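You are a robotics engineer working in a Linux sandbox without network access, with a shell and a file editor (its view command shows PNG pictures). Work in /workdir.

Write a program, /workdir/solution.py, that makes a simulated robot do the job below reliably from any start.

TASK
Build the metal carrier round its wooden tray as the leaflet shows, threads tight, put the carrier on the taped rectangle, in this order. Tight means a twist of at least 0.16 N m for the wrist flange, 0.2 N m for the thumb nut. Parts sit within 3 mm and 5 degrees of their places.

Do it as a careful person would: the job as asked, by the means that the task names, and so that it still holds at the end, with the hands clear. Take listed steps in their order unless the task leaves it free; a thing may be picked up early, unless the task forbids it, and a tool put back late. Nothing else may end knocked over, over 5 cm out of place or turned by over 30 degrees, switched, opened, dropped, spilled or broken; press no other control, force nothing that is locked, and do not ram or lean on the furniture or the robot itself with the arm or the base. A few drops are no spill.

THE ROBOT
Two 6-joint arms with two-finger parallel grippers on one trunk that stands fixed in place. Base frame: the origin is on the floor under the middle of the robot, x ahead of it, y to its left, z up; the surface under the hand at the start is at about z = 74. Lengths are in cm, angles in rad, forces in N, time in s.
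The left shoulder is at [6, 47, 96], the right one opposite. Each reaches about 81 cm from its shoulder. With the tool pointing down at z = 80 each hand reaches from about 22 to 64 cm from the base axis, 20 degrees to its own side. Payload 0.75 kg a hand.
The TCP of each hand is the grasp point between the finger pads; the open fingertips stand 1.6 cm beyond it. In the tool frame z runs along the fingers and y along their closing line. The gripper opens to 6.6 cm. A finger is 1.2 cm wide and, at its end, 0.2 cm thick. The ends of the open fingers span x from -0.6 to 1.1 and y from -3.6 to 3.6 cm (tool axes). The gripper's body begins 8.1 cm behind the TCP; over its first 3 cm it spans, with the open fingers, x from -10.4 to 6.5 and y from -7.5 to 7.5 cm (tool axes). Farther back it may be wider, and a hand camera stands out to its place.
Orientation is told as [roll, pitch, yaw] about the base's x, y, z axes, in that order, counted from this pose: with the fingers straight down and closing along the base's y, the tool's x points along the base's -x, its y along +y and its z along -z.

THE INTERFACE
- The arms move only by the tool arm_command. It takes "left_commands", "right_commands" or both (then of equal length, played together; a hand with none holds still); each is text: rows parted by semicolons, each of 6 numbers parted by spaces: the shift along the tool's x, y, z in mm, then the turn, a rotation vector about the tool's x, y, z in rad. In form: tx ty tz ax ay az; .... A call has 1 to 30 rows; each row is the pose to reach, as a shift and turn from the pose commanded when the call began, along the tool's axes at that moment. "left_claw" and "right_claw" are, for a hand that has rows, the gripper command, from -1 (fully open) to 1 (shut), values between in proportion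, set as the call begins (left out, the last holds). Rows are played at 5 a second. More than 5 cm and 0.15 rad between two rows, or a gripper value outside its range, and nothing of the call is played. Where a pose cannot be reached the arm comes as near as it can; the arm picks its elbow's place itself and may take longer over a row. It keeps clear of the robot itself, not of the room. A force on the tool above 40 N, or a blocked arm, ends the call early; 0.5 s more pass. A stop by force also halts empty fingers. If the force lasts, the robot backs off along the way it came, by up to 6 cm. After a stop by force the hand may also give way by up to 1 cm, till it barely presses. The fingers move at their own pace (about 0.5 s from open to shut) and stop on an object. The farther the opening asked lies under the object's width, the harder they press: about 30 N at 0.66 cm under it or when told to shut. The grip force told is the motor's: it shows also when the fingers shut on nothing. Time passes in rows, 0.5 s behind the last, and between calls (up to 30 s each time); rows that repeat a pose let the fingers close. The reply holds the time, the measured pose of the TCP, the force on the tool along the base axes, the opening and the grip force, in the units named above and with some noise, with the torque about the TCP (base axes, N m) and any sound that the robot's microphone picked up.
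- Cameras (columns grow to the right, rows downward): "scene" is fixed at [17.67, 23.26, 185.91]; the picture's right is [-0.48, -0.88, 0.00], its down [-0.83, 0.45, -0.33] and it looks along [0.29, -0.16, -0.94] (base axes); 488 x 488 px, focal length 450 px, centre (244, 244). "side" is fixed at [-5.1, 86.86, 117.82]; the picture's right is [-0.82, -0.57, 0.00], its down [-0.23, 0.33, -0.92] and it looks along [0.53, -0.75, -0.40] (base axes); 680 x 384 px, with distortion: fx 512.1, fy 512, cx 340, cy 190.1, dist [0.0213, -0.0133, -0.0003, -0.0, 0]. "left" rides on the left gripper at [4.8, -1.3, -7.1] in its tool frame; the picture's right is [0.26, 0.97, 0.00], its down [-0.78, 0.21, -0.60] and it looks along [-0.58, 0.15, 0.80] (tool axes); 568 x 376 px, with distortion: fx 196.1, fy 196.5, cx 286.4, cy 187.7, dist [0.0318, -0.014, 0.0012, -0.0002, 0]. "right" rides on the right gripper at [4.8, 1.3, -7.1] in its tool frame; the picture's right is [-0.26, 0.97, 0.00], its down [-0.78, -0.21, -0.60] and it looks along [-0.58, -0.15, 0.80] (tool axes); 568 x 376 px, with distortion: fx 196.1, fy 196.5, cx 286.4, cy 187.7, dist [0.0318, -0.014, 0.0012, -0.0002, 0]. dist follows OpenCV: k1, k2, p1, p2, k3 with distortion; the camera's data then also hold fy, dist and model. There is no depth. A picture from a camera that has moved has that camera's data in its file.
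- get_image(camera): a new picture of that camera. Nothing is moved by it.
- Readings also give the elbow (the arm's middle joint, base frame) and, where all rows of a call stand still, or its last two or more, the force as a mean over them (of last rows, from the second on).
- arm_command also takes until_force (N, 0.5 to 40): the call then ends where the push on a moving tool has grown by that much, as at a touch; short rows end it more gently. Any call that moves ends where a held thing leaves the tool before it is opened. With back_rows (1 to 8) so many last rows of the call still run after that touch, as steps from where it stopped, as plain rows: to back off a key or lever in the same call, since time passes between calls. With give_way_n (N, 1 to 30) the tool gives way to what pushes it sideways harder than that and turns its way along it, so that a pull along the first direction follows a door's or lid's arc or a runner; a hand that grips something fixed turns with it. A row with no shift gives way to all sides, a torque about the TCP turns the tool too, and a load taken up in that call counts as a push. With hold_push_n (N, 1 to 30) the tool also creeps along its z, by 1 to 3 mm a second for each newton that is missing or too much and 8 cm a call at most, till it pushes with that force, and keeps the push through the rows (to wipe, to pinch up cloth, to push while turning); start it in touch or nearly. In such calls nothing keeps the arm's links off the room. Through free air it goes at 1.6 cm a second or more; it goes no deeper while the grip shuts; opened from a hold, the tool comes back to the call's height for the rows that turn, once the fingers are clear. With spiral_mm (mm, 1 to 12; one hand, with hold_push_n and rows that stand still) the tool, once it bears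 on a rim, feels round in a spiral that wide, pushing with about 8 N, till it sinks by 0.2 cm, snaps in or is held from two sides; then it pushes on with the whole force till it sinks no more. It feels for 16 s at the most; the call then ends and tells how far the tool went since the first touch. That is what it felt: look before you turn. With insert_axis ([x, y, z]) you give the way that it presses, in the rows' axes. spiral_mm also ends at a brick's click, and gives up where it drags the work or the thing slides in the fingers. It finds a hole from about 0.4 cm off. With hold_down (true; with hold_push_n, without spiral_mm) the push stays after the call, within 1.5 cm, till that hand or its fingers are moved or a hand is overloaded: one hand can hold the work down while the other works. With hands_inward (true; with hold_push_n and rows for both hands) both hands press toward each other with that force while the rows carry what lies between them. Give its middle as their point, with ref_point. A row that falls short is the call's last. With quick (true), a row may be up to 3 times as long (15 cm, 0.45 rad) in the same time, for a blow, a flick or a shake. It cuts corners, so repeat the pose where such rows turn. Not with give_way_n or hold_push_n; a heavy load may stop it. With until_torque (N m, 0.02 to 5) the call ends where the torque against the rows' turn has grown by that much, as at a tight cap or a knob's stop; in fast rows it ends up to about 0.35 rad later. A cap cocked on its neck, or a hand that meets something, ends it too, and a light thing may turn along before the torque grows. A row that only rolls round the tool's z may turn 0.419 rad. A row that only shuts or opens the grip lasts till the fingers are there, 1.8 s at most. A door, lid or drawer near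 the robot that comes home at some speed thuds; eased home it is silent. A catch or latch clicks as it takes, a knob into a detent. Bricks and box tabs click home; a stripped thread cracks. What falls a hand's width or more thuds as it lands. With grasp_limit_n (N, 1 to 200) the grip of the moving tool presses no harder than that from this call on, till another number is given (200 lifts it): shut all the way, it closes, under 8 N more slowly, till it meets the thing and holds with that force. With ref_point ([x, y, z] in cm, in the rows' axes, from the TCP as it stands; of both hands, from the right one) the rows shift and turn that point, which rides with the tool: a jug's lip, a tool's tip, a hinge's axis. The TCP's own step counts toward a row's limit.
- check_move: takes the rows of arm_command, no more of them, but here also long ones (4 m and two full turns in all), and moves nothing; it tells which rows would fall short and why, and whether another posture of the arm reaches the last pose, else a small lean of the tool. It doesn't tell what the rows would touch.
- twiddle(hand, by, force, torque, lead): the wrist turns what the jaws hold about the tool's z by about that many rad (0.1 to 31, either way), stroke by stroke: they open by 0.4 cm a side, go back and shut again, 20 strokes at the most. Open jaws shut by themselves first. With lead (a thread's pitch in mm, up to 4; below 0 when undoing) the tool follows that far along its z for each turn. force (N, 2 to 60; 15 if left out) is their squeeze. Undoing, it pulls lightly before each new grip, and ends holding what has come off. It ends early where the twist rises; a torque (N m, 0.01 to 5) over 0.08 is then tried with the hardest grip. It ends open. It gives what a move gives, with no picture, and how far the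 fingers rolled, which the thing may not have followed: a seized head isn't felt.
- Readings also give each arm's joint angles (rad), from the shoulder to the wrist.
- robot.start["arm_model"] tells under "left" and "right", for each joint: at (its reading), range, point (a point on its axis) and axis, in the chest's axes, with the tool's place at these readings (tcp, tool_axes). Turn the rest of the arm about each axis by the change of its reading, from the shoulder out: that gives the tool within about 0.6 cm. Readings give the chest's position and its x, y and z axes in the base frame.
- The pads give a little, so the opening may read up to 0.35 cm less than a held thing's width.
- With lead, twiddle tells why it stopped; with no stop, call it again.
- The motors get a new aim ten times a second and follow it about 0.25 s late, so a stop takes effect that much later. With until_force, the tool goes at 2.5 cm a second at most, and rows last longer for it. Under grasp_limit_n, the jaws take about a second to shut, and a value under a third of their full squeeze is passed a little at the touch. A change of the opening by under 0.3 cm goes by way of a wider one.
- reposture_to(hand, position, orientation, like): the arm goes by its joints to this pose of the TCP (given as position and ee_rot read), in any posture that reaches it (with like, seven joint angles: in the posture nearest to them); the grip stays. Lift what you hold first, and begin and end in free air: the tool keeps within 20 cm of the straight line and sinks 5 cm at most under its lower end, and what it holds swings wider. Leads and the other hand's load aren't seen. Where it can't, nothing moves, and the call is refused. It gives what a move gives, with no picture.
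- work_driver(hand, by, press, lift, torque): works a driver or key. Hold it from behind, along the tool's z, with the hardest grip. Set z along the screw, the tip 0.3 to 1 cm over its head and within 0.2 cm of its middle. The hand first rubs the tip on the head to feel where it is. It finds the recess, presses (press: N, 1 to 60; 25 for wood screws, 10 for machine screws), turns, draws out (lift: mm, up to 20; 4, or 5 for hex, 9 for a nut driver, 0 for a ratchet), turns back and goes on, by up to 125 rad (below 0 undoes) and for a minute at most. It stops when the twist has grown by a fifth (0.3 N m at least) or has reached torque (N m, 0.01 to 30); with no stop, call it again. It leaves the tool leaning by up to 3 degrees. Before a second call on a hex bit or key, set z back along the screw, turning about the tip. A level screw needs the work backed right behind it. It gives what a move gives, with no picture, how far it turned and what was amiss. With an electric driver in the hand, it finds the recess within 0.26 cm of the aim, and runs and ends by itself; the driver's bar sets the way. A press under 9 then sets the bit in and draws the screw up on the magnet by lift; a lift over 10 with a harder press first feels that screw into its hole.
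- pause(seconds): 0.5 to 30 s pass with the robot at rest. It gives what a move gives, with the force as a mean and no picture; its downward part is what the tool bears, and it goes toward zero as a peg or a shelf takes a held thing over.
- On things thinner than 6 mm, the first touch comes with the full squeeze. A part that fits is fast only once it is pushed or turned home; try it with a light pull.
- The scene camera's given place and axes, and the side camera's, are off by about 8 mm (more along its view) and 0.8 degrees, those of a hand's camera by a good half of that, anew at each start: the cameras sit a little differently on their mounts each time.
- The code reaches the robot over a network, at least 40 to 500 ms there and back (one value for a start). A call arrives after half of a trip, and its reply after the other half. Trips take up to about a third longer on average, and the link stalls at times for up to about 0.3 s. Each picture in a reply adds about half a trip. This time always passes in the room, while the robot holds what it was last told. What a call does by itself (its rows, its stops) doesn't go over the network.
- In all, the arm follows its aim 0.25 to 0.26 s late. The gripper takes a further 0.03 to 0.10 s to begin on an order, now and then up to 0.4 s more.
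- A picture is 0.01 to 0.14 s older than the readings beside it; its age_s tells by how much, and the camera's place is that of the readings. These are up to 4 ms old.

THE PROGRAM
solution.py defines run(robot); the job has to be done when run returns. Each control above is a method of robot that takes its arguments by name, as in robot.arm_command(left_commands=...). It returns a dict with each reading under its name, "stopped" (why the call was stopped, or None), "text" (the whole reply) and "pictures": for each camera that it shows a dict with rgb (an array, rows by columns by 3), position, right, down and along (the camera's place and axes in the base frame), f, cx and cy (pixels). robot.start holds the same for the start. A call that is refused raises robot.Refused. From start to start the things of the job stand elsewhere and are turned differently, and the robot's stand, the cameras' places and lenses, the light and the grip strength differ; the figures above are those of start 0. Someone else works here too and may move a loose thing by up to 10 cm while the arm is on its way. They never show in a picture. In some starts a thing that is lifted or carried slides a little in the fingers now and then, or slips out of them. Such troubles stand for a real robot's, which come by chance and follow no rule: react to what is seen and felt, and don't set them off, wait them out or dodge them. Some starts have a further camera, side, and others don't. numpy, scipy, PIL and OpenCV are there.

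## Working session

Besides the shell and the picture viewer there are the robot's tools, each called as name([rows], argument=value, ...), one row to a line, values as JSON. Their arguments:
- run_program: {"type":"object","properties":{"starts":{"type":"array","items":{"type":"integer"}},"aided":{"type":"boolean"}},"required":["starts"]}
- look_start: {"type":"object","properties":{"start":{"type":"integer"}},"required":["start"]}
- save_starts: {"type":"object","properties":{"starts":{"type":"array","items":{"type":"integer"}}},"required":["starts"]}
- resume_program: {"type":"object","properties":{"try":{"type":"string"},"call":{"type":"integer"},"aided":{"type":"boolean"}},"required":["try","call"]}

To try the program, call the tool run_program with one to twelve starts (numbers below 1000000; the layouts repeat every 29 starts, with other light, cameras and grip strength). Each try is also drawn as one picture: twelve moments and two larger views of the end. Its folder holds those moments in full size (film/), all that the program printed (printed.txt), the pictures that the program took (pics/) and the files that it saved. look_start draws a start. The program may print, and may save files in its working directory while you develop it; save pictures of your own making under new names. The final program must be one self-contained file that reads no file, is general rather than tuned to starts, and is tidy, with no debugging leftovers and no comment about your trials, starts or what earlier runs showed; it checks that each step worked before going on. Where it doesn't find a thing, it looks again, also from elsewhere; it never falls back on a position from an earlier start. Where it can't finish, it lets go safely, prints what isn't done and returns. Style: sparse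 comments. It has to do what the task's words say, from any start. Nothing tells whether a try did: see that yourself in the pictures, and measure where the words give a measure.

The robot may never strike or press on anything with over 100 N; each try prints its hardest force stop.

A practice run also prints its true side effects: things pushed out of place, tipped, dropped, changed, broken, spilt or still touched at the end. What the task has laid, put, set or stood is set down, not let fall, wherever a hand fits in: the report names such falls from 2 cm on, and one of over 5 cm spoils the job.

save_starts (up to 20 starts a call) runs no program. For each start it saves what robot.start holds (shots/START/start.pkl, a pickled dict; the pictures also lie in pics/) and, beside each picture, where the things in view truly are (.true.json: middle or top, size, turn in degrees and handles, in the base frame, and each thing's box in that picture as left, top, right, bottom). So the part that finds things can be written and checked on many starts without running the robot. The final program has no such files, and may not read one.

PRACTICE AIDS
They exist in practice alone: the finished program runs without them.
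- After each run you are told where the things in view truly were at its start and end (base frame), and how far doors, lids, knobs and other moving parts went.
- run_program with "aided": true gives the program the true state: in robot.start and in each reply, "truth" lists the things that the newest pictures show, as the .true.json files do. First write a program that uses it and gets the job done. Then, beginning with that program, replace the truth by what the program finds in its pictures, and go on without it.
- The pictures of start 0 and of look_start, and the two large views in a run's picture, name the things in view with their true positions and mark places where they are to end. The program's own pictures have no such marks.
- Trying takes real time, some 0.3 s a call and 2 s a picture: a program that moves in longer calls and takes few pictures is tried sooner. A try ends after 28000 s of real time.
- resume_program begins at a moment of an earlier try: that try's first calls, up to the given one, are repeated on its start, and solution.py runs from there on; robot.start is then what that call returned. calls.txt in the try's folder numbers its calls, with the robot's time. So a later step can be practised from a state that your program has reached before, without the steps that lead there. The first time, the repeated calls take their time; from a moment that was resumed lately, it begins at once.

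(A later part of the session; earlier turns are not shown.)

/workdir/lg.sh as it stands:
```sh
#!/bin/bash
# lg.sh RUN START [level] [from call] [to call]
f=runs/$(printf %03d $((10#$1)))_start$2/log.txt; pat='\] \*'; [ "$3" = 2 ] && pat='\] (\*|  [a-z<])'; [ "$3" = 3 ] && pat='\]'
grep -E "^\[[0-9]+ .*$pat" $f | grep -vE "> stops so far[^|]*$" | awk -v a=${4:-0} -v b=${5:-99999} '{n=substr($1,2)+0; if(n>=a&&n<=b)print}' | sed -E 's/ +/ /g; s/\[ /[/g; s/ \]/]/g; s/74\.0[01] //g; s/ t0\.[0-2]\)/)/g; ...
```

```bash
cd /workdir && cat src/i_hands.py
```

```text
# ---------------------------------------------------------------- taking and putting

class Grips:
    """Ways to hold a thing: tool poses in its frame that bring a point of the pads to one of the given points.

    Shut with a skew on a flat thing, the pads bring it into line with them once it is free: that is held.
    """

    def __init__(self, points, yaws, leans, width, gape, above, pad, skews=(0,), askew=20.0, extra=0.0, press=0.0):
        k, yaw, lean, self.skew = grid(range(len(points)), yaws, np.radians(leans), np.radians(skews)).T
        points, canted = np.array(points, float)[k.astype(int)], Rz(yaw) @ Rx(self.skew)
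        points[:, 2] += np.maximum((TIP[2] - pad[2]) * (np.cos(lean) - 1) + 0.46 * np.abs(np.sin(lean)), 0)
        self.pose, self.held = (Pose(points - R @ pad, R) for R in (canted @ Ry(lean) @ DOWN, Rz(yaw) @ Ry(lean) @ DOWN))
        self.up, self.cost = canted[:, :, 2], extra + 2 * lean ** 2 + askew * np.abs(self.skew)
        self.width, self.gape, self.above, self.pad, self.press, self.tilt = width, gape, above, pad, press, 0.0

    def __getitem__(self, i):
        some = copy.copy(self)
        for name in ("pose", "held", "up", "cost", "skew"):
            setattr(some, name, getattr(self, name)[i])
        return some

    def over(self, pose, height):
        return pose @ self.pose.shifted(height * self.up)


LEANS, FAR = np.arange(-45, 46, 15), (15, 25, 35, 41, 45, 48, 51, -15, -30, -40, -48, -51, -53.5, -56)
HANDLES = Grips(grid((-HANDLE, HANDLE), (0, -2, 2), [HANDLE_Z]), ACROSS, LEANS[1:-1], 0.95, 3.0, 2.2, vec(0.3, 0, 0.3),
                np.outer(SIDES, (7, 18, 28, 37, 46, 55)).ravel(), 1.0)
HANDLES.cost += 0.5 * np.abs(HANDLES.pose(HANDLES.pad)[:, 1])
PLATES = Grips(grid([0], (-2.8, -1.9, 1.9, 2.8), [14.15]), ACROSS, LEANS, 0.38, 2.2, 2.1, vec(0.43, 0, 0.65),
               (0, -6, 6, -12, 12, -18, 18, -24, 24, -29, 29))
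PLATES.cost += np.abs(PLATES.pose(PLATES.pad)[:, 1]) * np.where(PLATES.skew, 1.5, 0.3)
GRIPS = {
    "carrier": HANDLES[HANDLES.up[:, 0] * HANDLES.pose.p[:, 0] > 0],
    "tray": Grips([(0, s * 8.745, 1.63) for s in SIDES], ENDS, LEANS, 0.35, 1.25, 1.4, vec(0.43, 0, 1.1)),
    "cartridge": Grips([(x, 0, -0.08) for x in (-0.8, -2, -3.2, 0.2)], ENDS, LEANS, 1.85, 2.9, 1.6, vec(0.43, 0, 1.3),
                       (0, -6, 6), 40.0, press=0.15),
    "plate": PLATES,
    "head": Grips([(0, 0, 2.0)], ENDS, LEANS, 3.55, 5.2, 3.2, vec(0.43, 0, 0.7)),
    "nut": Grips([(0, 0, 1.0)], ROUND, [0], 2.45, 3.8, 1.6, vec(0, 0, 0.85)),
    "flange": Grips([(0, 0, 3.1)], ROUND, [0], 4.1, 5.6, 2.1, vec(0, 0, 0.3)),
    "coupler": Grips([(0, 0, 1.8)], ROUND, [0], 1.45, 3.0, 2.5, vec(0.3, 0, 0.5)),
}
FETCHING = {
    "head": Grips([(0, 0, 4.0)], ROUND, FAR[:7], 0.55, 2.0, 1.5, vec(0.43, 0, 1.1), extra=8),
    "nut": Grips([(0, 0, 1.0)], ROUND, FAR, 2.45, 3.8, 1.6, vec(0.43, 0, 1.1)),
    "flange": Grips([(0, 0, 3.1)], ROUND, FAR, 4.1, 5.6, 1.9, vec(0.43, 0, 0.8)),
    "coupler": Grips([(0, 0, z) for z in (2.0, 2.6)], ROUND, FAR, 1.4, 3.0, 1.9, vec(0.43, 0, 0.9)),
}
IN_HAND = spread(0.12, 0.05, 0.12, 0.01, 0.025, 0.01)


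def tipping(thing, after):
    """Grips that take a fallen round part and turn it about their closing line to the tilt given."""
    plain, rest, then = GRIPS[thing.name], tipped(thing.upright, thing.tilt)[0], tipped(thing.upright, after)[0]
    ends, turns = grid(ENDS, (0, -0.5, 0.5) if thing.period else ROUND).T
    leans = np.r_[0, np.outer(SIDES, (15, 28, 36, 41, 45, 49, 54)).ravel()]
    grips, aligned = (Grips([rest(plain.pose[0](plain.pad))], yaws, leans, plain.width, plain.gape + 0.3, thing.radius,
                            vec(0.43, 0, 1.1)) for yaws in (ends + turns, ends))
    grips.held, grips.tilt = then @ rest.inv @ aligned.held, after
    grips.cost += 8 * bool(thing.period) * np.abs(turns).repeat(len(leans))
    balls = hand_balls("left", round(grips.gape - 0.35, 1))
    return grips[(grips.held.R[:, 2, 2] < -0.55) & (grips.held(balls[:, :3])[..., 2] > balls[:, 3]).all(1)]


def shifting(thing):
    """Grips for a round part that has rolled against something: by its ends, or the flange by its stem."""
    x, _, z = thing.shape.boxes[0, 1]
    if thing.name == "flange":
        grips = Grips([tipped(thing.upright, thing.tilt)[0](EZ)], ENDS, FAR, 2.15, 3.4, 3.2, vec(0.43, 0, 1.1))
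        grips = grips[grips.pose.R[:, 0, 2] > 0]
    else:
        grips = Grips([(0, 0, z)], ACROSS, (0, *FAR), 2 * x, 2 * x + 1.3, thing.radius, vec(0.43, 0, 1.1))
    grips.tilt = thing.tilt
    return grips


def kinds(thing):
    """The sets of grips for a thing, the most useful first."""
    if thing.tilt:
        turning = [tipping(thing, after) for after in (max(thing.tilt - PI / 2, 0.0), thing.tilt)]
        return turning + [shifting(thing)] * (thing.tilt < PI)
    return [kind[thing.name] for kind in (GRIPS, FETCHING) if thing.name in kind]


def variants(thing):
    """The turns about the upright that leave a thing as it is."""
    return Pose(R=Rz(np.arange(0, 2 * PI - 0.01, thing.period or PI / 12)))


class Hands(Bench):
    """Picks things up, sets them down, and passes them over the table from arm to arm."""

    def effort(self, arm, thing, poses, height):
        return np.maximum(arm.strain(poses, thing.weight), arm.strain(poses.shifted(height * EZ)))

    def passable(self, arm, room, poses, way, gap=-0.03):
        """Which tool poses the hand can come to from that far off."""
        free, way = np.ones(len(poses.p), bool), way + 0 * poses.p
        for share in (0, 0.4, 1):
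            free[free] = room(joints(arm.name, poses[free].shifted(share * way[free]))) > gap
        return free

    def usable(self, arm, thing, grips, pose, gap=-0.03):
        """Those of the grips by which an arm can take a thing at that pose, the cheapest first."""
        grips, height, away = grips[:], grips.above + 1, pose.p - SHOULDER[arm.name]
        if not thing.period:
            grips.pose = Pose(R=Rz(wrap(np.arctan2(away[1], away[0]) - pose.yaw, PI / 12))) @ grips.pose
        grips.cost = grips.cost + self.effort(arm, thing, pose @ grips.pose, height)
        grips = grips[np.argsort(grips.cost)[:min(160, np.isfinite(grips.cost).sum())]]
        room = self.room(arm, *[thing] * (thing is not self.carrier), width=grips.gape)
        grips = grips[self.passable(arm, room, pose @ grips.pose, height * grips.up @ pose.R.T, gap)]
        if thing.name in FETCHING:
            grips.cost += 2 * ramp(room(joints(arm.name, (pose @ grips.pose).shifted(7 * EZ))), 1.2, 0)
        return grips[np.argsort(grips.cost)]

    def landing(self, arm, thing, grips, targets, height, gape, gap=-0.03):
        """Cost, grip and target of the cheapest way to put a thing, held by one of the grips, at one of the targets."""
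        k, g = grid(range(len(targets.p)), range(len(grips.cost))).T.astype(int)
        poses = targets[k] @ grips.held[g]
        cost = grips.cost[g] + self.effort(arm, thing, poses, height)
        order = np.argsort(cost)[:np.isfinite(cost).sum()]
        room = self.room(arm, thing, width=gape - 0.35)
        for some in np.split(order, range(24, len(order), 24)):
            for i in some[self.passable(arm, room, poses[some], height * EZ, gap)]:
                return cost[i], grips[g[i]], k[i]
        return np.inf, None, None

    def come_to(self, arm, thing, grip):
        """Brings the open fingers round a thing."""
        if abs(arm.width - grip.gape) > 0.2:
            arm.jaws(grip.gape)
        self.travel(arm, grip.over(thing.pose, grip.above + 1))
        for _ in range(3):
            self.measure([self.picture(arm)], thing)
            goal, over = (grip.over(thing.pose, height) for height in (0, grip.above))
            if not np.isfinite(arm.strain(goal)) or self.room(arm, thing, width=grip.gape)(joints(arm.name, goal)[None]) < -0.3:
                raise Trouble(f"the {thing.name} has to be taken another way")
            near = norm((arm.pose.p - over.p)[:2]) < 0.5 + norm(grip.up[:2])
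            arm.line(over, 0.8)
            if near:
                break
        arm.settle(over, within=0.15, height=0.4, tries=3)
        done = arm.line(goal, 0.6, free=False)
        if done and arm.pose.p[2] > goal.p[2] + 0.3:
            done = arm.line(goal.shifted(max(goal.p[2] - arm.pose.p[2], -0.7) * EZ), 0.3, free=False)
        if not done or arm.pose.p[2] > goal.p[2] + 0.45:
            raise Trouble(f"the fingers do not get round the {thing.name}")
        arm.settle(goal, within=0.11, height=0.12 + grip.press, tries=4)
        if grip.press:
            arm.line(arm.pose.shifted(-grip.press * (1 + (thing.play is ASTRAY)) * EZ), 0.3, free=False)
            arm.rest()

    def grasp(self, arm, thing, grip):
        self.come_to(arm, thing, grip)
        gently = bool(grip.skew) and thing in self.plates
        shut = arm.jaws(0, 8 if gently else 5, grasp_limit_n=13 if gently else 200)
        if shut and arm.width > grip.width + 0.2:
            shut = arm.rest(4)
        under, over = min(0.35, 0.4 * grip.width), 0.3 + 2 * abs(grip.skew) * gently
        if not shut or arm.squeeze < 5 or not -under < arm.width - grip.width < over:
            if thing.base and thing.play is ASTRAY and abs(arm.width - grip.width) > 0.6 * grip.width:
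                self.dismiss(thing)
            self.let_go(arm, grip.gape, grip.above + 1)
            raise Trouble(f"the fingers miss the {thing.name}")
        arm.grip = grip

    def take(self, arm, thing, grip, lift=3.8):
        self.grasp(arm, thing, grip)
        thing.origin = thing.pose
        rel = grip.held.inv if grip.skew else arm.pose.inv @ thing.pose @ grip.pose @ grip.held.inv
        rel = rel.shifted(-rel(grip.held(grip.pad))[1] * EY)
        swing = lever(rel.p - grip.pad)
        thing.ride(arm, rel, swing @ IN_HAND @ swing.T * (1 if thing.period or thing.tilt else 0.3))
        thing.tip(grip.tilt)
        arm.bear(thing.weight)
        arm.rise(lift, 0.5)
        if grip.skew:
            arm.jaws(0, 4, grasp_limit_n=200)
        self.glance(arm)

    def glance(self, arm):
        """Sees how the hand holds a thing; where it does not show, the jaws' word is taken."""
        self.check_hold(arm)
        with contextlib.suppress(Unseen):
            self.measure([self.picture(arm)], self.holding(arm))

    def let_go(self, arm, opening, height):
        arm.bear(0)
        arm.rest()
        arm.jaws(opening, 4, grasp_limit_n=200)
        arm.rise(height, 0.6)

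    def set_down(self, arm, target):
        thing = self.holding(arm)
        self.travel(arm, (target @ thing.rel.inv).shifted(2.8 * EZ))
        self.glance(arm)
        goal = target @ thing.rel.inv
        arm.line(goal.shifted(0.8 * EZ), 0.8)
        arm.line(goal.shifted(-0.25 * EZ), 0.35, free=False)
        thing.stand(thing.pose)
        self.let_go(arm, arm.grip.gape, arm.grip.above + 1)
        self.measure([self.picture(arm)], thing)

    def free_spots(self, thing, keep_out=()):
        """Poses at which a thing would stand clear of the table's edge, of the other things and of these shapes."""
        lo, hi = self.table.min(0), self.table.max(0)
        at = grid(np.arange(lo[0], hi[0], 2.0), np.arange(lo[1], hi[1], 2.0), np.arange(0, thing.period or 0.1, PI / 12))
        at = at[np.min([norm(at[:, :2] - s[:2], axis=1) for s in SHOULDER.values()], 0) < 66]
        half, spots = thing.shape.boxes[0, 1, :2], flat(*at.T)
        r = min(*half, 2.5)
        feet = grid(*(np.linspace(-s, s, 1 + int(s)) for s in half - r), [1])
        spots = spots[self.inland(spots(feet)).min(1) > r + 1.5]
        boxes = boxes_of([(t.shape, t.pose) for t in self.placed(thing, *self.arms)] + list(keep_out))
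        return spots[np.concatenate([box_gaps(boxes, spots[i:i + 300](feet), r) for i in range(0, len(spots.p), 300)]) > 2.3]

    def relay_plan(self, thing, taker, suits, keep_out=(), sets=None):
        """Arm, grip and target that bring a thing to a place that suits, or else nearer to the taker; and if it suits."""
        choices = []
        for arm, kind in itertools.product(self.arms, sets or kinds(thing)):
            grips = self.usable(arm, thing, kind, thing.pose)
            if not thing.period:
                grips = grips[np.sort(np.unique(grips.held.R[:, 2].round(2), axis=0, return_index=True)[1])]
            choices += [(arm, grip) for grip in grips[:6]]
        with self.supposing():
            thing.tip(kind.tilt)
            return self.best_relay(thing, taker, suits, keep_out, choices)

    def best_relay(self, thing, taker, suits, keep_out, choices):
        spots, turns, grips = self.free_spots(thing, keep_out), variants(thing)[::1 if thing.period else 2], kinds(thing)[0]
        worth = np.min([g.cost + taker.strain(spots @ g.pose, thing.weight) for g in grips[::6 if thing.side else 1]], 0)
        worth = np.minimum(worth + 0.02 * norm(spots.p - thing.pose.p, axis=1), norm(spots.p - SHOULDER[taker.name], axis=1) / 3)
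        plans = []
        for arm, grip in choices:
            near = np.flatnonzero(norm((spots.p - SHOULDER[arm.name])[:, :2], axis=1) < 73)
            near = near[np.argsort(worth[near])[:8000 if thing.tilt else 700]]
            cost = arm.strain(spots[near][:, None] @ turns @ grip.held, thing.weight).min(1)
            cost = worth[near] + 0.4 * (grip.cost + cost)
            plans += [(c, i, arm, grip) for c, i in zip(cost, near) if c < np.inf]
        tried, chosen = [], None
        for _, i, arm, grip in sorted(plans, key=lambda plan: plan[0]):
            key = np.r_[spots.p[i, :2], 8 * spots[i].yaw, 9 * (arm is taker), 9 * grip.held.R[2]]
            if tried and norm(key - tried, axis=1).min() < 3.5:
                continue
            tried.append(key)
            k = self.landing(arm, thing, grip[None], spots[i] @ turns, 2.5, grip.gape)[2]
            if k is not None and suits(spots[i]):
                return (arm, grip, spots[i] @ turns[k]), True
            if k is not None and not chosen and norm(spots.p[i] - thing.pose.p) > 6:
                chosen = arm, grip, spots[i] @ turns[k]
            if len(tried) > (80 if chosen else 400):
                break
        return chosen, False

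    def graspable(self, thing):
        return any(self.usable(arm, thing, kind, thing.pose).cost.size for arm in self.arms for kind in kinds(thing))

    def carry(self, thing, arm, grip, target):
        self.carrying = arm
        self.take(arm, thing, grip)
        self.set_down(arm, target)
        self.carrying = None

    def make_way(self, thing, taker, keep_out):
        """If another loose thing keeps both hands from this one, moves it."""
        def frees(pose):
            with self.supposing():
                other.stand(pose)
                return self.graspable(thing)

        for other in self.loose() * (not self.graspable(thing)):
            if other is not thing and frees(flat(999, 0)):
                plan, good = self.relay_plan(other, taker, frees, keep_out)
                if good:
                    return self.carry(other, *plan)

    def relay(self, thing, taker, suits=lambda pose: True, keep_out=(), anyhow=True):
        """Tells whether the thing was moved."""
        if anyhow:
            self.make_way(thing, taker, keep_out)
        plan, good = self.relay_plan(thing, taker, suits, keep_out)
        if good or plan and anyhow:
            self.carry(thing, *plan)
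            return True
        return False

    def set_upright(self, thing, taker):
        """Stands a fallen round part up again, by a right angle at a time, and from another place if need be."""
        def suits(pose):
            return self.usable(taker, thing, kinds(thing)[0], pose).cost.min(initial=9) < 6

        for _ in range(6):
            if not thing.tilt:
                return
            self.make_way(thing, taker, ())
            plan = next(filter(None, (self.relay_plan(thing, taker, suits, sets=[kind])[0] for kind in kinds(thing))), None)
            if not plan:
                break
            self.carry(thing, *plan)
            if not self.confirm(thing):
                raise Unseen(thing)
        raise Trouble(f"the {thing.name} has fallen over")
```

```bash
cd /workdir && W=200 ./lg.sh 19 26 2 240 470 | head -90
```

```text
[241 421s p71] taken w1.71 F[-1. 1. -11.] inhand [-0.08 -0.02 0.17] T[-15.39 -26. 5.2] y155 t91
[242 423s p71] * DROP cartridge (31.14 41.63 79.80 y-74.8 t0.7) 2 39
[245 426s p72] * LIES [([33.1, 17.4, 75.7], -47.0, 91), ([31.6, 41.4, 75.4], 18.0, 91), ([34.7, 42.8, 75.4], 18.0, 91), ([38.3, 14.2, 76.4], -37.0, 85), ([35.4, 15.0, 75.7], 137.0, 91)]
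[245 426s p72] * TROUBLE the cartridge has slipped out check_hold<lodge2<install<persist
[248 429s p73] hunt 72 left cartridge ('(31.08 41.59 75.35 y-74.3 t0.3)', 'tilt0.0', 'sh0.87') {}
[250 431s p74] * take left cartridge (31.06 41.60 75.38 y-74.4) lean-15 skew0 cost0.2
[260 444s p76] taken w1.75 F[-2. 1. -11.] inhand [-0. -0.01 0.14] T[-15.06 -25.35 5.] y155 t91
[262 449s p77] sight cartridge [0.04 0.05 4.02|0.0 -0.1 0.2] w1.75 F[-8. 13. 0.] T[0.04 0.22 5.8] y91 t90
[264 451s p78] sight cartridge [0.08 0.02 2.68|0.0 -0.2 0.2] w1.75 F[2. -4. 4.] T[0.11 0.15 4.4] y91 t90
[264 451s p78] aligned [0.08 0.02 2.68|0.0 -0.2 0.2]
[266 455s p78] dipped [0.03 0.24 2.09|0.0 -0.2 0.2] w1.75 F[-5. 6. 9.] T[0.03 0.36 3.8] y89 t89
[269 464s p78] feel [-0.01 0.46 1.97|0.0 0.1 -0.4] -> [-0.12 0.58 1.76|0.0 0.1 -0.4] w1.75 F[2. -2. 6.]
[272 474s p78] feel [-0.11 0.51 1.75|-0.0 0.2 0.2] -> [-0.23 0.56 1.71|0.0 0.1 -0.1] w1.75 F[-2. 3. 8.]
[273 475s p78] lower False calls 7 [-0.20 0.53 1.71|0.0 0.2 -0.1] w1.75 F[7. -6. 10.] T[-0.19 0.71 3.5] y84 t88
[276 483s p78] watch 1 dist 27 [0.73 0.58 0.36]
[278 483s p80] sight cartridge [0.01 0.77 2.82|0.0 -2.6 0.5] w1.75 F[-0. 2. -10.] T[-0.12 0.78 4.6] y82 t88
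[278 483s p80] aligned [0.01 0.77 2.82|0.0 -2.6 0.5]
[282 486s p82] sight cartridge [0.16 0.23 2.36|-0.0 -1.0 -0.1] w1.75 F[8. -11. -7.] T[-0.1 0.22 4.1] y88 t89
[282 486s p82] aligned [0.16 0.23 2.36|-0.0 -1.0 -0.1]
[284 490s p82] dipped [0.05 0.20 2.00|-0.0 -0.8 -0.3] w1.75 F[-6. 8. 9.] T[-0.24 0.21 3.8] y86 t89
[287 499s p82] feel [0.02 0.44 1.87|-0.0 -0.0 -0.0] -> [-0.12 0.53 1.80|0.0 0.2 -0.2] w1.75 F[2. -4. 9.]
[290 508s p82] feel [-0.10 0.51 1.79|0.0 0.3 -0.3] -> [-0.20 0.67 1.76|0.0 0.6 -0.6] w1.73 F[2. -0. 7.]
[291 510s p82] lower False calls 7 [-0.16 0.57 1.76|0.0 0.4 -1.0] w1.73 F[0. 1. 11.] T[-0.47 0.56 3.5] y91 t90
[294 512s p84] sight cartridge [-0.08 0.67 2.63|0.0 0.2 -0.6] w1.74 F[-1. 2. -10.] T[-0.47 0.56 4.3] y91 t90
[294 512s p84] aligned [-0.08 0.67 2.63|0.0 0.2 -0.6]
[298 515s p86] sight cartridge [-0.05 0.23 2.34|0.0 -0.5 0.2] w1.74 F[1. -2. -9.] T[-0.24 0.07 4.1] y89 t90
[298 515s p86] aligned [-0.05 0.23 2.34|0.0 -0.5 0.2]
[305 524s p86] dipped [0.02 0.25 2.05|-0.0 -0.8 -0.1] w1.74 F[-4. 5. 10.] T[-0.17 0.14 3.8] y88 t89
[308 533s p86] feel [0.02 0.39 1.99|-0.0 -0.1 -0.2] -> [-0.21 0.43 1.87|0.0 0.4 -0.1] w1.74 F[3. -3. 7.]
[311 543s p86] feel [-0.18 0.41 1.86|0.0 0.5 -0.1] -> [-0.32 0.51 1.85|0.0 0.6 -0.2] w1.74 F[2. -4. 9.]
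[312 544s p86] lower False calls 7 [-0.26 0.44 1.85|0.0 0.6 -0.4] w1.74 F[6. -7. 12.] T[-0.46 0.27 3.6] y91 t90
[315 546s p88] sight cartridge [0.01 0.48 2.80|-0.0 -0.3 -0.2] w1.74 F[-2. 2. -9.] T[-0.32 0.28 4.5] y90 t90
[315 546s p88] aligned [0.01 0.48 2.80|-0.0 -0.3 -0.2]
[320 550s p90] sight cartridge [0.04 0.34 2.43|0.0 -0.4 0.0] w1.74 F[-3. 4. -2.] T[-0.31 0.14 4.1] y89 t90
[320 550s p90] aligned [0.04 0.34 2.43|0.0 -0.4 0.0]
[321 553s p90] dipped [0.03 0.28 2.01|-0.0 -0.4 -0.0] w1.74 F[-2. 5. 9.] T[-0.31 0.14 3.7] y90 t90
[324 562s p90] feel [-0.00 0.60 1.89|0.0 0.2 -0.1] -> [-0.14 0.62 1.84|0.0 0.6 -0.6] w1.73 F[0. 0. 10.]
[327 572s p90] feel [-0.15 0.70 1.80|0.0 0.2 -0.5] -> [-0.39 0.79 1.75|0.0 0.8 -0.8] w1.73 F[3. -2. 7.]
[328 574s p90] lower False calls 7 [-0.30 0.69 1.79|0.0 0.6 -0.5] w1.73 F[-1. 7. 7.] T[-0.68 0.48 3.5] y94 t92
[331 575s p92] sight cartridge [-0.47 0.80 2.78|0.0 1.3 -0.0] w1.73 F[2. -2. -8.] T[-0.68 0.62 4.5] y95 t92
[334 577s p94] sight cartridge [0.06 -0.10 2.84|0.0 0.3 -0.1] w1.73 F[9. -11. -7.] T[-0.23 -0.21 4.5] y92 t91
[334 577s p94] aligned [0.06 -0.10 2.84|0.0 0.3 -0.1]
[338 581s p96] sight cartridge [-0.03 0.17 2.50|-0.0 0.4 0.4] w1.73 F[2. -1. -2.] T[-0.17 0. 4.2] y92 t91
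[338 581s p96] aligned [-0.03 0.17 2.50|-0.0 0.4 0.4]
[340 585s p96] dipped [-0.14 0.13 2.06|0.0 0.6 -0.0] w1.73 F[-6. 9. 9.] T[-0.31 -0. 3.8] y86 t89
[343 594s p96] feel [-0.16 0.29 1.98|0.0 0.2 -0.1] -> [-0.29 0.31 1.92|0.0 0.1 -0.3] w1.73 F[-2. 4. 9.]
[346 603s p96] feel [-0.30 0.41 1.89|0.0 0.1 -0.2] -> [-0.39 0.48 1.92|0.0 0.4 -0.4] w1.72 F[1. -1. 10.]
[347 605s p96] lower False calls 7 [-0.36 0.44 1.91|0.0 0.4 -0.4] w1.72 F[5. -5. 11.] T[-0.6 0.27 3.7] y89 t90
[350 607s p98] sight cartridge [-0.19 0.61 2.85|0.0 -0.7 0.0] w1.74 F[3. -4. -8.] T[-0.46 0.42 4.6] y89 t90
[350 607s p98] aligned [-0.19 0.61 2.85|0.0 -0.7 0.0]
[354 610s p100] sight cartridge [-0.11 0.24 2.43|0.0 -0.8 0.1] w1.74 F[9. -12. -6.] T[-0.24 0.07 4.1] y89 t90
[354 610s p100] aligned [-0.11 0.24 2.43|0.0 -0.8 0.1]
[356 614s p100] dipped [0.04 0.26 2.07|0.0 -0.1 0.2] w1.74 F[-5. 8. 11.] T[-0.1 0.07 3.8] y91 t90
[359 624s p100] feel [0.10 0.55 1.94|-0.0 -0.0 -0.2] -> [0.07 0.58 1.90|-0.0 -0.2 -0.6] w1.71 F[-1. 3. 10.]
[362 633s p100] feel [0.05 0.65 1.89|0.0 0.1 -0.5] -> [-0.03 0.77 1.81|0.0 0.3 -0.6] w1.71 F[6. -8. 6.]
[363 635s p100] lower False calls 7 [-0.02 0.70 1.79|0.0 0.3 -0.4] w1.71 F[3. -1. 8.] T[-0.19 0.57 3.5] y91 t91
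[366 637s p102] sight cartridge [0.14 1.03 2.83|0.0 0.1 -0.4] w1.74 F[2. -4. -9.] T[-0.05 0.85 4.6] y90 t90
[369 640s p104] sight cartridge [-0.08 -0.01 2.79|-0.0 0.0 0.2] w1.74 F[9. -13. -8.] T[-0.23 -0.21 4.5] y90 t90
[369 640s p104] aligned [-0.08 -0.01 2.79|-0.0 0.0 0.2]
[372 642s p106] sight cartridge [0.07 0.34 2.64|-0.0 -0.1 -0.2] w1.74 F[-0. -1. 4.] T[-0.17 0.14 4.3] y90 t90
[372 642s p106] aligned [0.07 0.34 2.64|-0.0 -0.1 -0.2]
[375 646s p106] dipped [-0.09 0.28 2.08|-0.0 0.3 0.0] w1.74 F[-5. 8. 11.] T[-0.38 0.07 3.8] y91 t90
[378 656s p106] feel [-0.12 0.49 2.00|0.0 0.2 -0.4] -> [-0.16 0.58 2.03|0.0 0.5 -0.8] w1.72 F[0. -2. 10.]
[381 665s p106] feel [-0.16 0.51 2.04|0.0 0.1 -0.3] -> [-0.33 0.55 2.01|0.0 0.4 -0.3] w1.72 F[4. -4. 9.]
[382 667s p106] lower False calls 7 [-0.29 0.49 2.04|0.0 0.4 -0.3] w1.72 F[5. -2. 10.] T[-0.6 0.27 3.7] y90 t90
[385 669s p108] sight cartridge [-0.23 0.43 2.66|-0.0 -0.4 -0.5] w1.73 F[-3. 2. -10.] T[-0.53 0.2 4.4] y89 t90
[385 669s p108] aligned [-0.23 0.43 2.66|-0.0 -0.4 -0.5]
[390 673s p110] sight cartridge [0.05 0.17 2.48|-0.0 -0.5 -0.1] w1.73 F[0. 0. -3.] T[-0.02 0.01 4.2] y90 t90
[393 684s p111] sight cartridge [0.13 -0.03 3.18|-0.0 -0.8 -0.5] w1.73 F[10. -1. -6.] T[-12.44 -27.53 4.6] y-29 t90
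[395 686s p112] sight cartridge [0.05 -0.03 1.74|-0.0 -0.2 -0.1] w1.73 F[3. -0. 5.] T[-12.44 -27.38 3.1] y-26 t91
[395 686s p112] aligned [0.05 -0.03 1.74|-0.0 -0.2 -0.1]
[397 690s p112] dipped [0.23 0.28 0.22|0.0 -0.7 0.3] w1.73 F[-2. 0. 3.] T[-12.22 -27.73 1.6] y-27 t90
[398 692s p112] lower True calls 1 [-0.05 -0.05 -0.06|-0.0 0.4 0.2] w1.75 F[-6. 7. 24.] T[-12.44 -27.38 1.4] y-25 t91
[399 692s p113] sight cartridge [0.03 -0.01 -0.02|-0.0 0.0 0.2] w1.75 F[-6. 7. 24.] T[-12.44 -27.38 1.4] y-25 t91
[403 697s p114] * TROUBLE the cartridge has to be taken anew way_in<align<aim<insert<lodge<lodge2<install<persist
[403 697s p114] * take left cartridge (27.53 41.17 75.39 y105.5) lean-15 skew0 cost0.3
[417 720s p116] taken w1.72 F[-1. 0. -10.] inhand [-0.05 0.01 0.24] T[-12.37 -27.31 5.3] y-25 t91
[420 729s p117] sight cartridge [-0.00 0.10 4.30|-0.0 0.4 0.1] w1.72 F[-12. 10. -0.] T[-0.16 -0.14 6.1] y95 t91
[422 731s p118] sight cartridge [-0.13 -0.00 2.81|-0.0 0.1 0.1] w1.72 F[3. -4. 4.] T[-0.23 -0.21 4.6] y94 t91
[422 731s p118] aligned [-0.13 -0.00 2.81|-0.0 0.1 0.1]
[425 735s p118] dipped [-0.12 0.26 2.01|-0.0 -0.0 -0.0] w1.72 F[-8. 7. 9.] T[-0.24 0.07 3.8] y90 t90
[428 745s p118] feel [-0.10 0.47 1.87|0.0 -0.1 0.3] -> [-0.09 0.54 1.73|0.0 -0.4 0.7] w1.72 F[6. -5. 7.]
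[431 754s p118] feel [-0.12 0.61 1.62|-0.0 0.1 0.3] -> [-0.22 0.68 1.44|-0.0 0.2 0.3] w1.72 F[-1. 1. 6.]
[432 756s p118] lower False calls 7 [-0.21 0.66 1.44|-0.0 0.1 0.2] w1.72 F[4. -3. 8.] T[-0.26 0.64 3.2] y87 t89
[435 763s p118] watch 1 dist 26 [0.67 0.48 0.56]
[437 763s p120] sight cartridge [-0.21 1.05 2.87|0.0 -1.3 0.2] w1.72 F[-0. 0. -10.] T[-0.34 0.84 4.6] y87 t89
[440 766s p122] sight cartridge [-0.12 -0.06 2.63|-0.0 0.2 0.2] w1.72 F[12. -10. -7.] T[-0.3 -0.29 4.4] y92 t91
[440 766s p122] aligned [-0.12 -0.06 2.63|-0.0 0.2 0.2]
[444 769s p124] sight cartridge [0.02 0.32 2.41|-0.0 -0.1 -0.3] w1.72 F[-4. 4. 3.] T[-0.24 0.07 4.2] y91 t90
[444 769s p124] aligned [0.02 0.32 2.41|-0.0 -0.1 -0.3]
```

```bash
cd /workdir && cat dv/hooks.py | cut -c1-260; cat sn.py
```

```text
# ======== development hooks
import pickle, time, traceback, copy
np.set_printoptions(precision=3, suppress=True, linewidth=200)
class D: pics=[]; calls=[]; lines=[]; t=0; B=None; truth=None; n=0; cpu=0; hunting=0
def say(*a):
    D.lines.append('[%d %.0fs p%d] '%(D.n,D.t,len(D.pics))+' '.join(str(x) for x in a))
def PP(T): return None if T is None else (np.array(T.p),np.array(T.R))
def fmt(T): return '(%.2f %.2f %.2f y%.1f t%.1f)'%(*T.p,np.degrees(T.yaw),np.degrees(np.arccos(min(1,abs(T.R[2,2])))))
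class Proxy:
    def __init__(s,r): s._r=r; s.start=r.start; s.Refused=r.Refused; D.truth=r.start.get('truth')
    def __getattr__(s,k):
        f=getattr(s._r,k)
        def g(**a):
            D.n+=1
            try: r=f(**a)
            except Exception as e: say('REFUSED',k,str(e)[:300]); raise
            D.t=r.get('time',D.t)
            if r.get('truth'): D.truth=r['truth']
            D.calls.append((k,{x:y for x,y in a.items()},{x:y for x,y in r.items() if x not in('pictures','arm_model')}))
            if k=='get_image': D.last=dict(r['pictures'][a['camera']]); D.last['truth']=r.get('truth')
            else:
                keys=('time:','left_','right_','chest','left joints','right joints')
                extra=[l for l in r['text'].split('\n') if l and not l.startswith(keys)]
                if extra: say('  <%s>'%k,' | '.join(extra)[:500])
            return r
        return g
def state(B): return [(t.name,PP(t.pose)) if t.known else (t.name,None) for t in B.things]
def wrapm(cls,name):
    def deco(h):
        f=getattr(cls,name); setattr(cls,name,lambda self,*a,**k:h(f,self,*a,**k))
    return deco
@wrapm(Bench,'picture')
def _(f,B,eye):
    v=f(B,eye); D.B=B; p=D.last; p.update(cam=eye.name,q=v.q.copy(),width=getattr(eye,'width',0),n=D.n,t=D.t,fits=[],x=eye.x.copy(),mount=PP(eye.mount),state=state(B))
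    p['rgb']=cv2.imencode('.png',p['rgb'])[1]; v.rec=p; v.i=len(D.pics); D.pics.append(p); return v
@wrapm(Bench,'fit')
def _(f,B,view,thing,pose,cov,whole=False):
    r=f(B,view,thing,pose,cov,whole)
    if not D.hunting:
        d=r.pose.minus(pose)
        view.rec['fits'].append(dict(i=B.things.index(thing),rel=PP(r.rel),guess=PP(pose),share=r.share,tint=r.tint,part=r.part,info=getattr(r,'info',None),held=thing.base is view.eye))
        say('   fit pic',view.i,view.eye.name,thing.name,'sh%.2f ti%.2f pa%.2f off%.1f'%(r.share,r.tint,r.part,getattr(r,'off',0)),'d',np.round(d[:3],2),np.round(np.degrees(d[3:]),1))
    return r
@wrapm(Bench,'hunt')
def _(f,B,view,thing,*a,**k):
    D.hunting=1; r=f(B,view,thing,*a,**k); D.hunting=0; s=B.sightings[-1] if B.sightings else None
    say('  hunt',view.i,view.eye.name,thing.name,(fmt(thing.pose),'tilt%.1f'%thing.tilt,'sh%.2f'%s.share) if r else 'NO',k); return r
def dump():
    B=D.B
    out=dict(pics=D.pics,calls=D.calls)
    if B:
        out['x']={e.name:e.x for e in B.arms+[B.scene]}; out['state']=state(B)
        ids={}
        out['sight']=[dict(eye=s.eye.name,q=s.q,mark=None if s.mark is None else ids.setdefault(id(s.mark),len(ids)),pose=s.mark and PP(s.mark.pose),rel=PP(s.rel),W=s.weight,miss=s.miss) for s in B.sightings]
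        for a in B.arms: say(a.name,'x',np.round(np.degrees(a.x[:6]),2),np.round(a.x[6:9],2),np.round(np.degrees(a.x[9:]),2),'stick',np.round(a.stick*1000,1))
    pickle.dump(out,open('data.pkl','wb')); open('log.txt','w').write('\n'.join(D.lines)+'\n')
def tr(name): return [t for t in D.truth if name in t['name']]
def devrun(main,robot):
    t0=time.time(); c0=time.process_time()
    try: main(Proxy(robot))
    except Exception: say(traceback.format_exc()); print(traceback.format_exc()[-600:])
    say('real %.0f cpu %.0f'%(time.time()-t0,time.process_time()-c0)); print(D.lines[-1]); dump()
from dev import *
class _R: Refused=ValueError
def load(run,s,n):
    class Un(pickle.Unpickler):
        def persistent_load(self,p): return _R() if p=='robot' else globals()[p]
    return Un(open('/workdir/runs/%03d_start%d/snap%04d.pkl'%(run,s,n),'rb')).load()
def nearest(B,arm,q=None,k=4):
    q=arm.angles if q is None else q
    balls=[np.c_[(arm.pose.inv@t.pose)(t.shape.balls()[:,:3]),t.shape.balls()[:,3]] for t in B.placed() if t.on(arm)]
    c,r=arm_balls(arm.name,q,arm.width,balls); tool=chain(arm.name,q)[0]; out=[]
    for t in B.placed(arm):
        if len(t.shape.boxes):
            g=box_gaps(boxes_of([(t.shape,t.pose)]),c[:,None],r[:,None]); i=g.argmin(); out.append((round(float(g[i]),2),t.name,np.round(tool.inv(c[i]),1),np.round(t.pose.inv(c[i]),1)))
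    return sorted(out,key=lambda o:o[0])[:k]
```

```bash
cd /workdir && k(){ echo "=== $1"; W=215 ./lg.sh 19 $1 2 $2 $3 | grep -E 'hunt|take|TROUBLE|LIES|DROP|installed|shift|drag' | sed -E 's/TROUBLE the/TR/; s/cartridge/c/g; s/[a-z_<>2]*<persist//'; }; k 26 170 232; k 28 160 295; k 2 208 316; k 21 176 242
```

```text
=== 26
[174 310s p54] taken w1.77 F[-1. -0. -10.] inhand [0.03 0.02 0.17] T[-21.16 -22.95 5.1] y154 t90
[175 315s p54] * DROP c (36.09 19.28 83.58 y43.7) 41 47
[178 318s p55] * LIES [([33.2, 17.4, 75.7], -45.0, 91), ([31.3, 41.9, 75.4], 18.0, 91), ([34.6, 42.8, 75.4], 18.0, 91), ([39.3, 14.9, 76.6], 140.0, 83), ([41.2, 44.6, 75.4], 18.0, 91)]
[178 318s p55] * TR c has slipped out 
[181 321s p56] hunt 55 left c ('(38.64 13.29 75.39 y-133.6 t0.3)', 'tilt0.0', 'sh0.92') {}
[183 324s p57] * take left c (38.61 13.06 75.04 y-133.9 t0.4) lean-15 skew0 cost0.2
[192 338s p58] * TR fingers do not get round the c 
[193 340s p58] * TR c cannot be brought to its place 
[196 344s p59] hunt 58 left c NO {}
[198 348s p60] hunt 59 left c NO {}
[200 352s p61] hunt 60 left c NO {}
[202 355s p62] hunt 61 left c ('(47.73 33.72 77.96 y-91.9)', 'tilt0.0', 'sh0.90') {}
[204 358s p63] * take left c (40.70 44.81 75.38 y-74.8) lean0 skew0 cost0.0
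[213 374s p65] taken w1.78 F[-2. 1. -11.] inhand [-0.06 0. 0.18] T[-24.33 -21.22 4.9] y154 t91
[231 406s p69] * installed c [-0.01 0.25 -0.06|0.0 -1.2 0.1] T[0.03 -3.46 1.7] y-86 t91
[231 406s p69] * take left c (30.85 42.15 75.37 y-74.8) lean-15 skew0 cost0.2
=== 28
[164 296s p55] taken w1.79 F[0. 0. -8.] inhand [-0.05 0.03 0.15] T[-22.88 4.1 5.2] y92 t91
[165 302s p55] * DROP c (36.94 22.53 92.18 y51.5 t5.2) 41 52
[168 304s p56] * LIES [([28.4, 18.1, 75.7], 0.0, 91), ([33.4, 41.0, 75.4], 166.0, 91), ([30.6, 34.9, 76.0], -9.0, 91), ([38.9, 21.1, 76.8], 147.0, 85), ([43.3, 40.4, 75.4], -1.0, 91)]
[168 304s p56] * TR c has slipped out 
[171 307s p57] hunt 56 left c ('(48.53 26.12 77.87 y92.1 t1.2)', 'tilt0.0', 'sh0.91') {}
[173 310s p58] * take left c (32.67 41.16 75.39 y-92.6) lean0 skew0 cost0.2
[183 327s p60] taken w1.82 F[-1. 0. -10.] inhand [0.04 0.03 0.09] T[-23.05 -2.51 5.2] y-98 t91
[204 362s p66] * installed c [-0.43 -0.01 0.23|0.0 -0.3 0.9] T[0.1 -3.5 1.7] y88 t91
[204 362s p66] * take left c (30.13 35.02 75.89 y-98.5 t1.3) lean-15 skew0 cost0.2
[213 376s p68] taken w1.78 F[1. 0. -9.] inhand [0.04 -0.01 -0.16] T[-16.86 -4.99 5.9] y84 t91
[214 378s p68] * DROP c (30.32 35.01 80.72 y-97.7 t1.0) 2 55
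[217 381s p69] * LIES [([28.4, 18.1, 75.7], 0.0, 91), ([31.5, 17.9, 75.7], -4.0, 91), ([30.6, 34.9, 76.0], -8.0, 91), ([38.9, 21.0, 76.7], 146.0, 85), ([43.3, 40.4, 75.4], -1.0, 91)]
[217 381s p69] * TR c has slipped out 
[220 385s p70] hunt 69 left c ('(30.22 35.14 75.30 y-97.6)', 'tilt0.0', 'sh0.87') {}
[222 387s p71] * take left c (30.25 35.14 75.44 y-97.8 t1.1) lean-15 skew0 cost0.2
[232 401s p73] taken w1.75 F[0. 0. -10.] inhand [-0.02 -0.02 -0.1] T[-16.77 -4.79 5.8] y85 t91
[276 492s p86] * TR c is not where it should be measure<sight<align<aim<insert<lodge<lodge2<put_aside<way_in<align<aim<insert<lodge<lodge2
[290 508s p91] * TR c has to be taken anew 
[290 508s p91] * take left c (29.04 41.18 75.49 y87.8 t0.4) lean-15 skew0 cost0.3
=== 2
[210 375s p69] taken w1.83 F[-0. -1. -9.] inhand [0.07 0.02 0.15] T[-25.21 1.92 5.2] y93 t90
[211 379s p69] * DROP c (44.93 39.10 87.01 y-26.3 t2.5) 15 64
[214 382s p70] * LIES [([34.2, 47.7, 75.4], 3.0, 91), ([34.9, 22.6, 75.7], 2.0, 91), ([41.2, 47.8, 75.4], 8.0, 91), ([43.4, 37.0, 75.3], -92.0, 99), ([37.4, 43.5, 75.5], -15.0, 95)]
[214 382s p70] * TR c has slipped out 
[217 385s p71] hunt 70 left c ('(43.66 36.76 75.09 y-1.6 t0.6)', 'tilt0.0', 'sh0.86') {}
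[219 388s p72] * take left c (41.35 47.52 75.40 y-89.7) lean0 skew0 cost0.0
[229 403s p74] taken w1.83 F[0. 1. -10.] inhand [-0.04 0.04 0.19] T[-25.2 -1.08 5.2] y101 t91
[243 428s p78] * installed c [-0.58 -0.33 0.23|-0.0 -1.6 -1.0] T[0.19 -3.19 1.7] y-87 t91
[243 428s p78] * TR c cannot be brought to its place 
[246 435s p79] hunt 78 left c ('(38.13 46.92 74.84 y-89.8 t1.8)', 'tilt0.0', 'sh0.89') {}
[248 439s p80] * TR c cannot be brought to its place 
[250 442s p81] hunt 80 left c NO {}
[252 444s p82] hunt 81 left c NO {}
[254 448s p83] hunt 82 left c NO {}
[256 451s p84] hunt 83 left c NO {}
[258 456s p85] hunt 84 scene c ('(37.05 22.25 78.28 y-107.1 t0.6)', 'tilt0.0', 'sh0.87') {}
[270 480s p88] * drag (41.82 22.44 y-92.0) for (34.82 22.44 y-92.0) -> (35.66 22.40 73.98 y-89.3) [([34.7, 22.6, 82.9], -89.0)]
[270 480s p88] * TR carrier was in the way of the c 
[282 504s p91] * drag (35.66 22.40 73.98 y-89.3) for (42.00 22.29 y-92.2) -> (39.57 22.40 73.99 y-101.3) [([38.6, 22.9, 82.9], -101.0)]
[294 528s p94] * drag (39.57 22.40 73.99 y-101.3) for (42.00 22.29 y-92.2) -> (40.09 22.33 73.99 y-100.0) [([39.1, 22.8, 82.9], -100.0)]
[306 552s p97] * drag (40.09 22.33 73.99 y-100.0) for (42.00 22.29 y-92.2) -> (40.10 22.33 73.99 y-100.1) [([39.1, 22.8, 82.9], -100.0)]
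[306 552s p97] * TR c cannot be brought to its place 
[308 556s p98] hunt 97 left c NO {}
[310 559s p99] hunt 98 left c ('(38.17 46.52 75.04 y89.6 t0.3)', 'tilt0.0', 'sh0.85') {}
[316 566s p102] * TR c cannot be brought to its place 
[316 566s p102] * TR c cannot be brought to its place 
[316 566s p102] * TR c cannot be brought to its place 
=== 21
[177 339s p60] taken w1.82 F[-0. 0. -9.] inhand [0.08 -0. 0.11] T[-20.78 -11.54 5.1] y133 t91
[178 342s p60] * DROP c (36.93 29.49 80.61 y-104.2 t0.9) 19 42
[181 345s p61] * LIES [([32.6, 33.6, 75.4], -3.0, 91), ([36.0, 33.2, 75.4], -4.0, 91), ([39.7, 32.8, 75.4], 159.0, 91), ([42.8, 32.5, 75.4], -3.0, 91), ([37.3, 29.7, 76.0], 165.0, 91)]
[181 345s p61] * TR c has slipped out 
[184 348s p62] hunt 61 left c ('(45.53 32.63 75.42 y83.6)', 'tilt0.0', 'sh0.94') {}
[190 355s p65] * take left c (35.36 33.47 75.33 y-95.4) lean0 skew0 cost0.0
[195 363s p66] * TR fingers do not get round the c 
[195 363s p66] * take left c (35.48 33.50 75.38 y-96.0) lean0 skew0 cost0.0
[202 371s p67] * TR fingers do not get round the c 
[202 371s p67] * take left c (35.53 33.51 75.41 y-95.0) lean0 skew0 cost0.0
[211 383s p68] * TR fingers do not get round the c 
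[212 385s p68] * take left c (35.51 33.50 75.40 y-94.8) lean0 skew0 cost0.0
[220 396s p69] * TR fingers do not get round the c 
[221 398s p69] * take left c (35.55 33.44 75.36 y-93.8) lean0 skew0 cost0.0
[230 410s p70] * TR fingers do not get round the c 
[231 412s p70] * take left c (35.56 33.35 75.40 y-93.9) lean0 skew0 cost0.0
[236 420s p71] * TR fingers do not get round the c 
[237 422s p71] * take left c (35.50 33.32 75.36 y-94.3 t0.3) lean0 skew0 cost0.0
```

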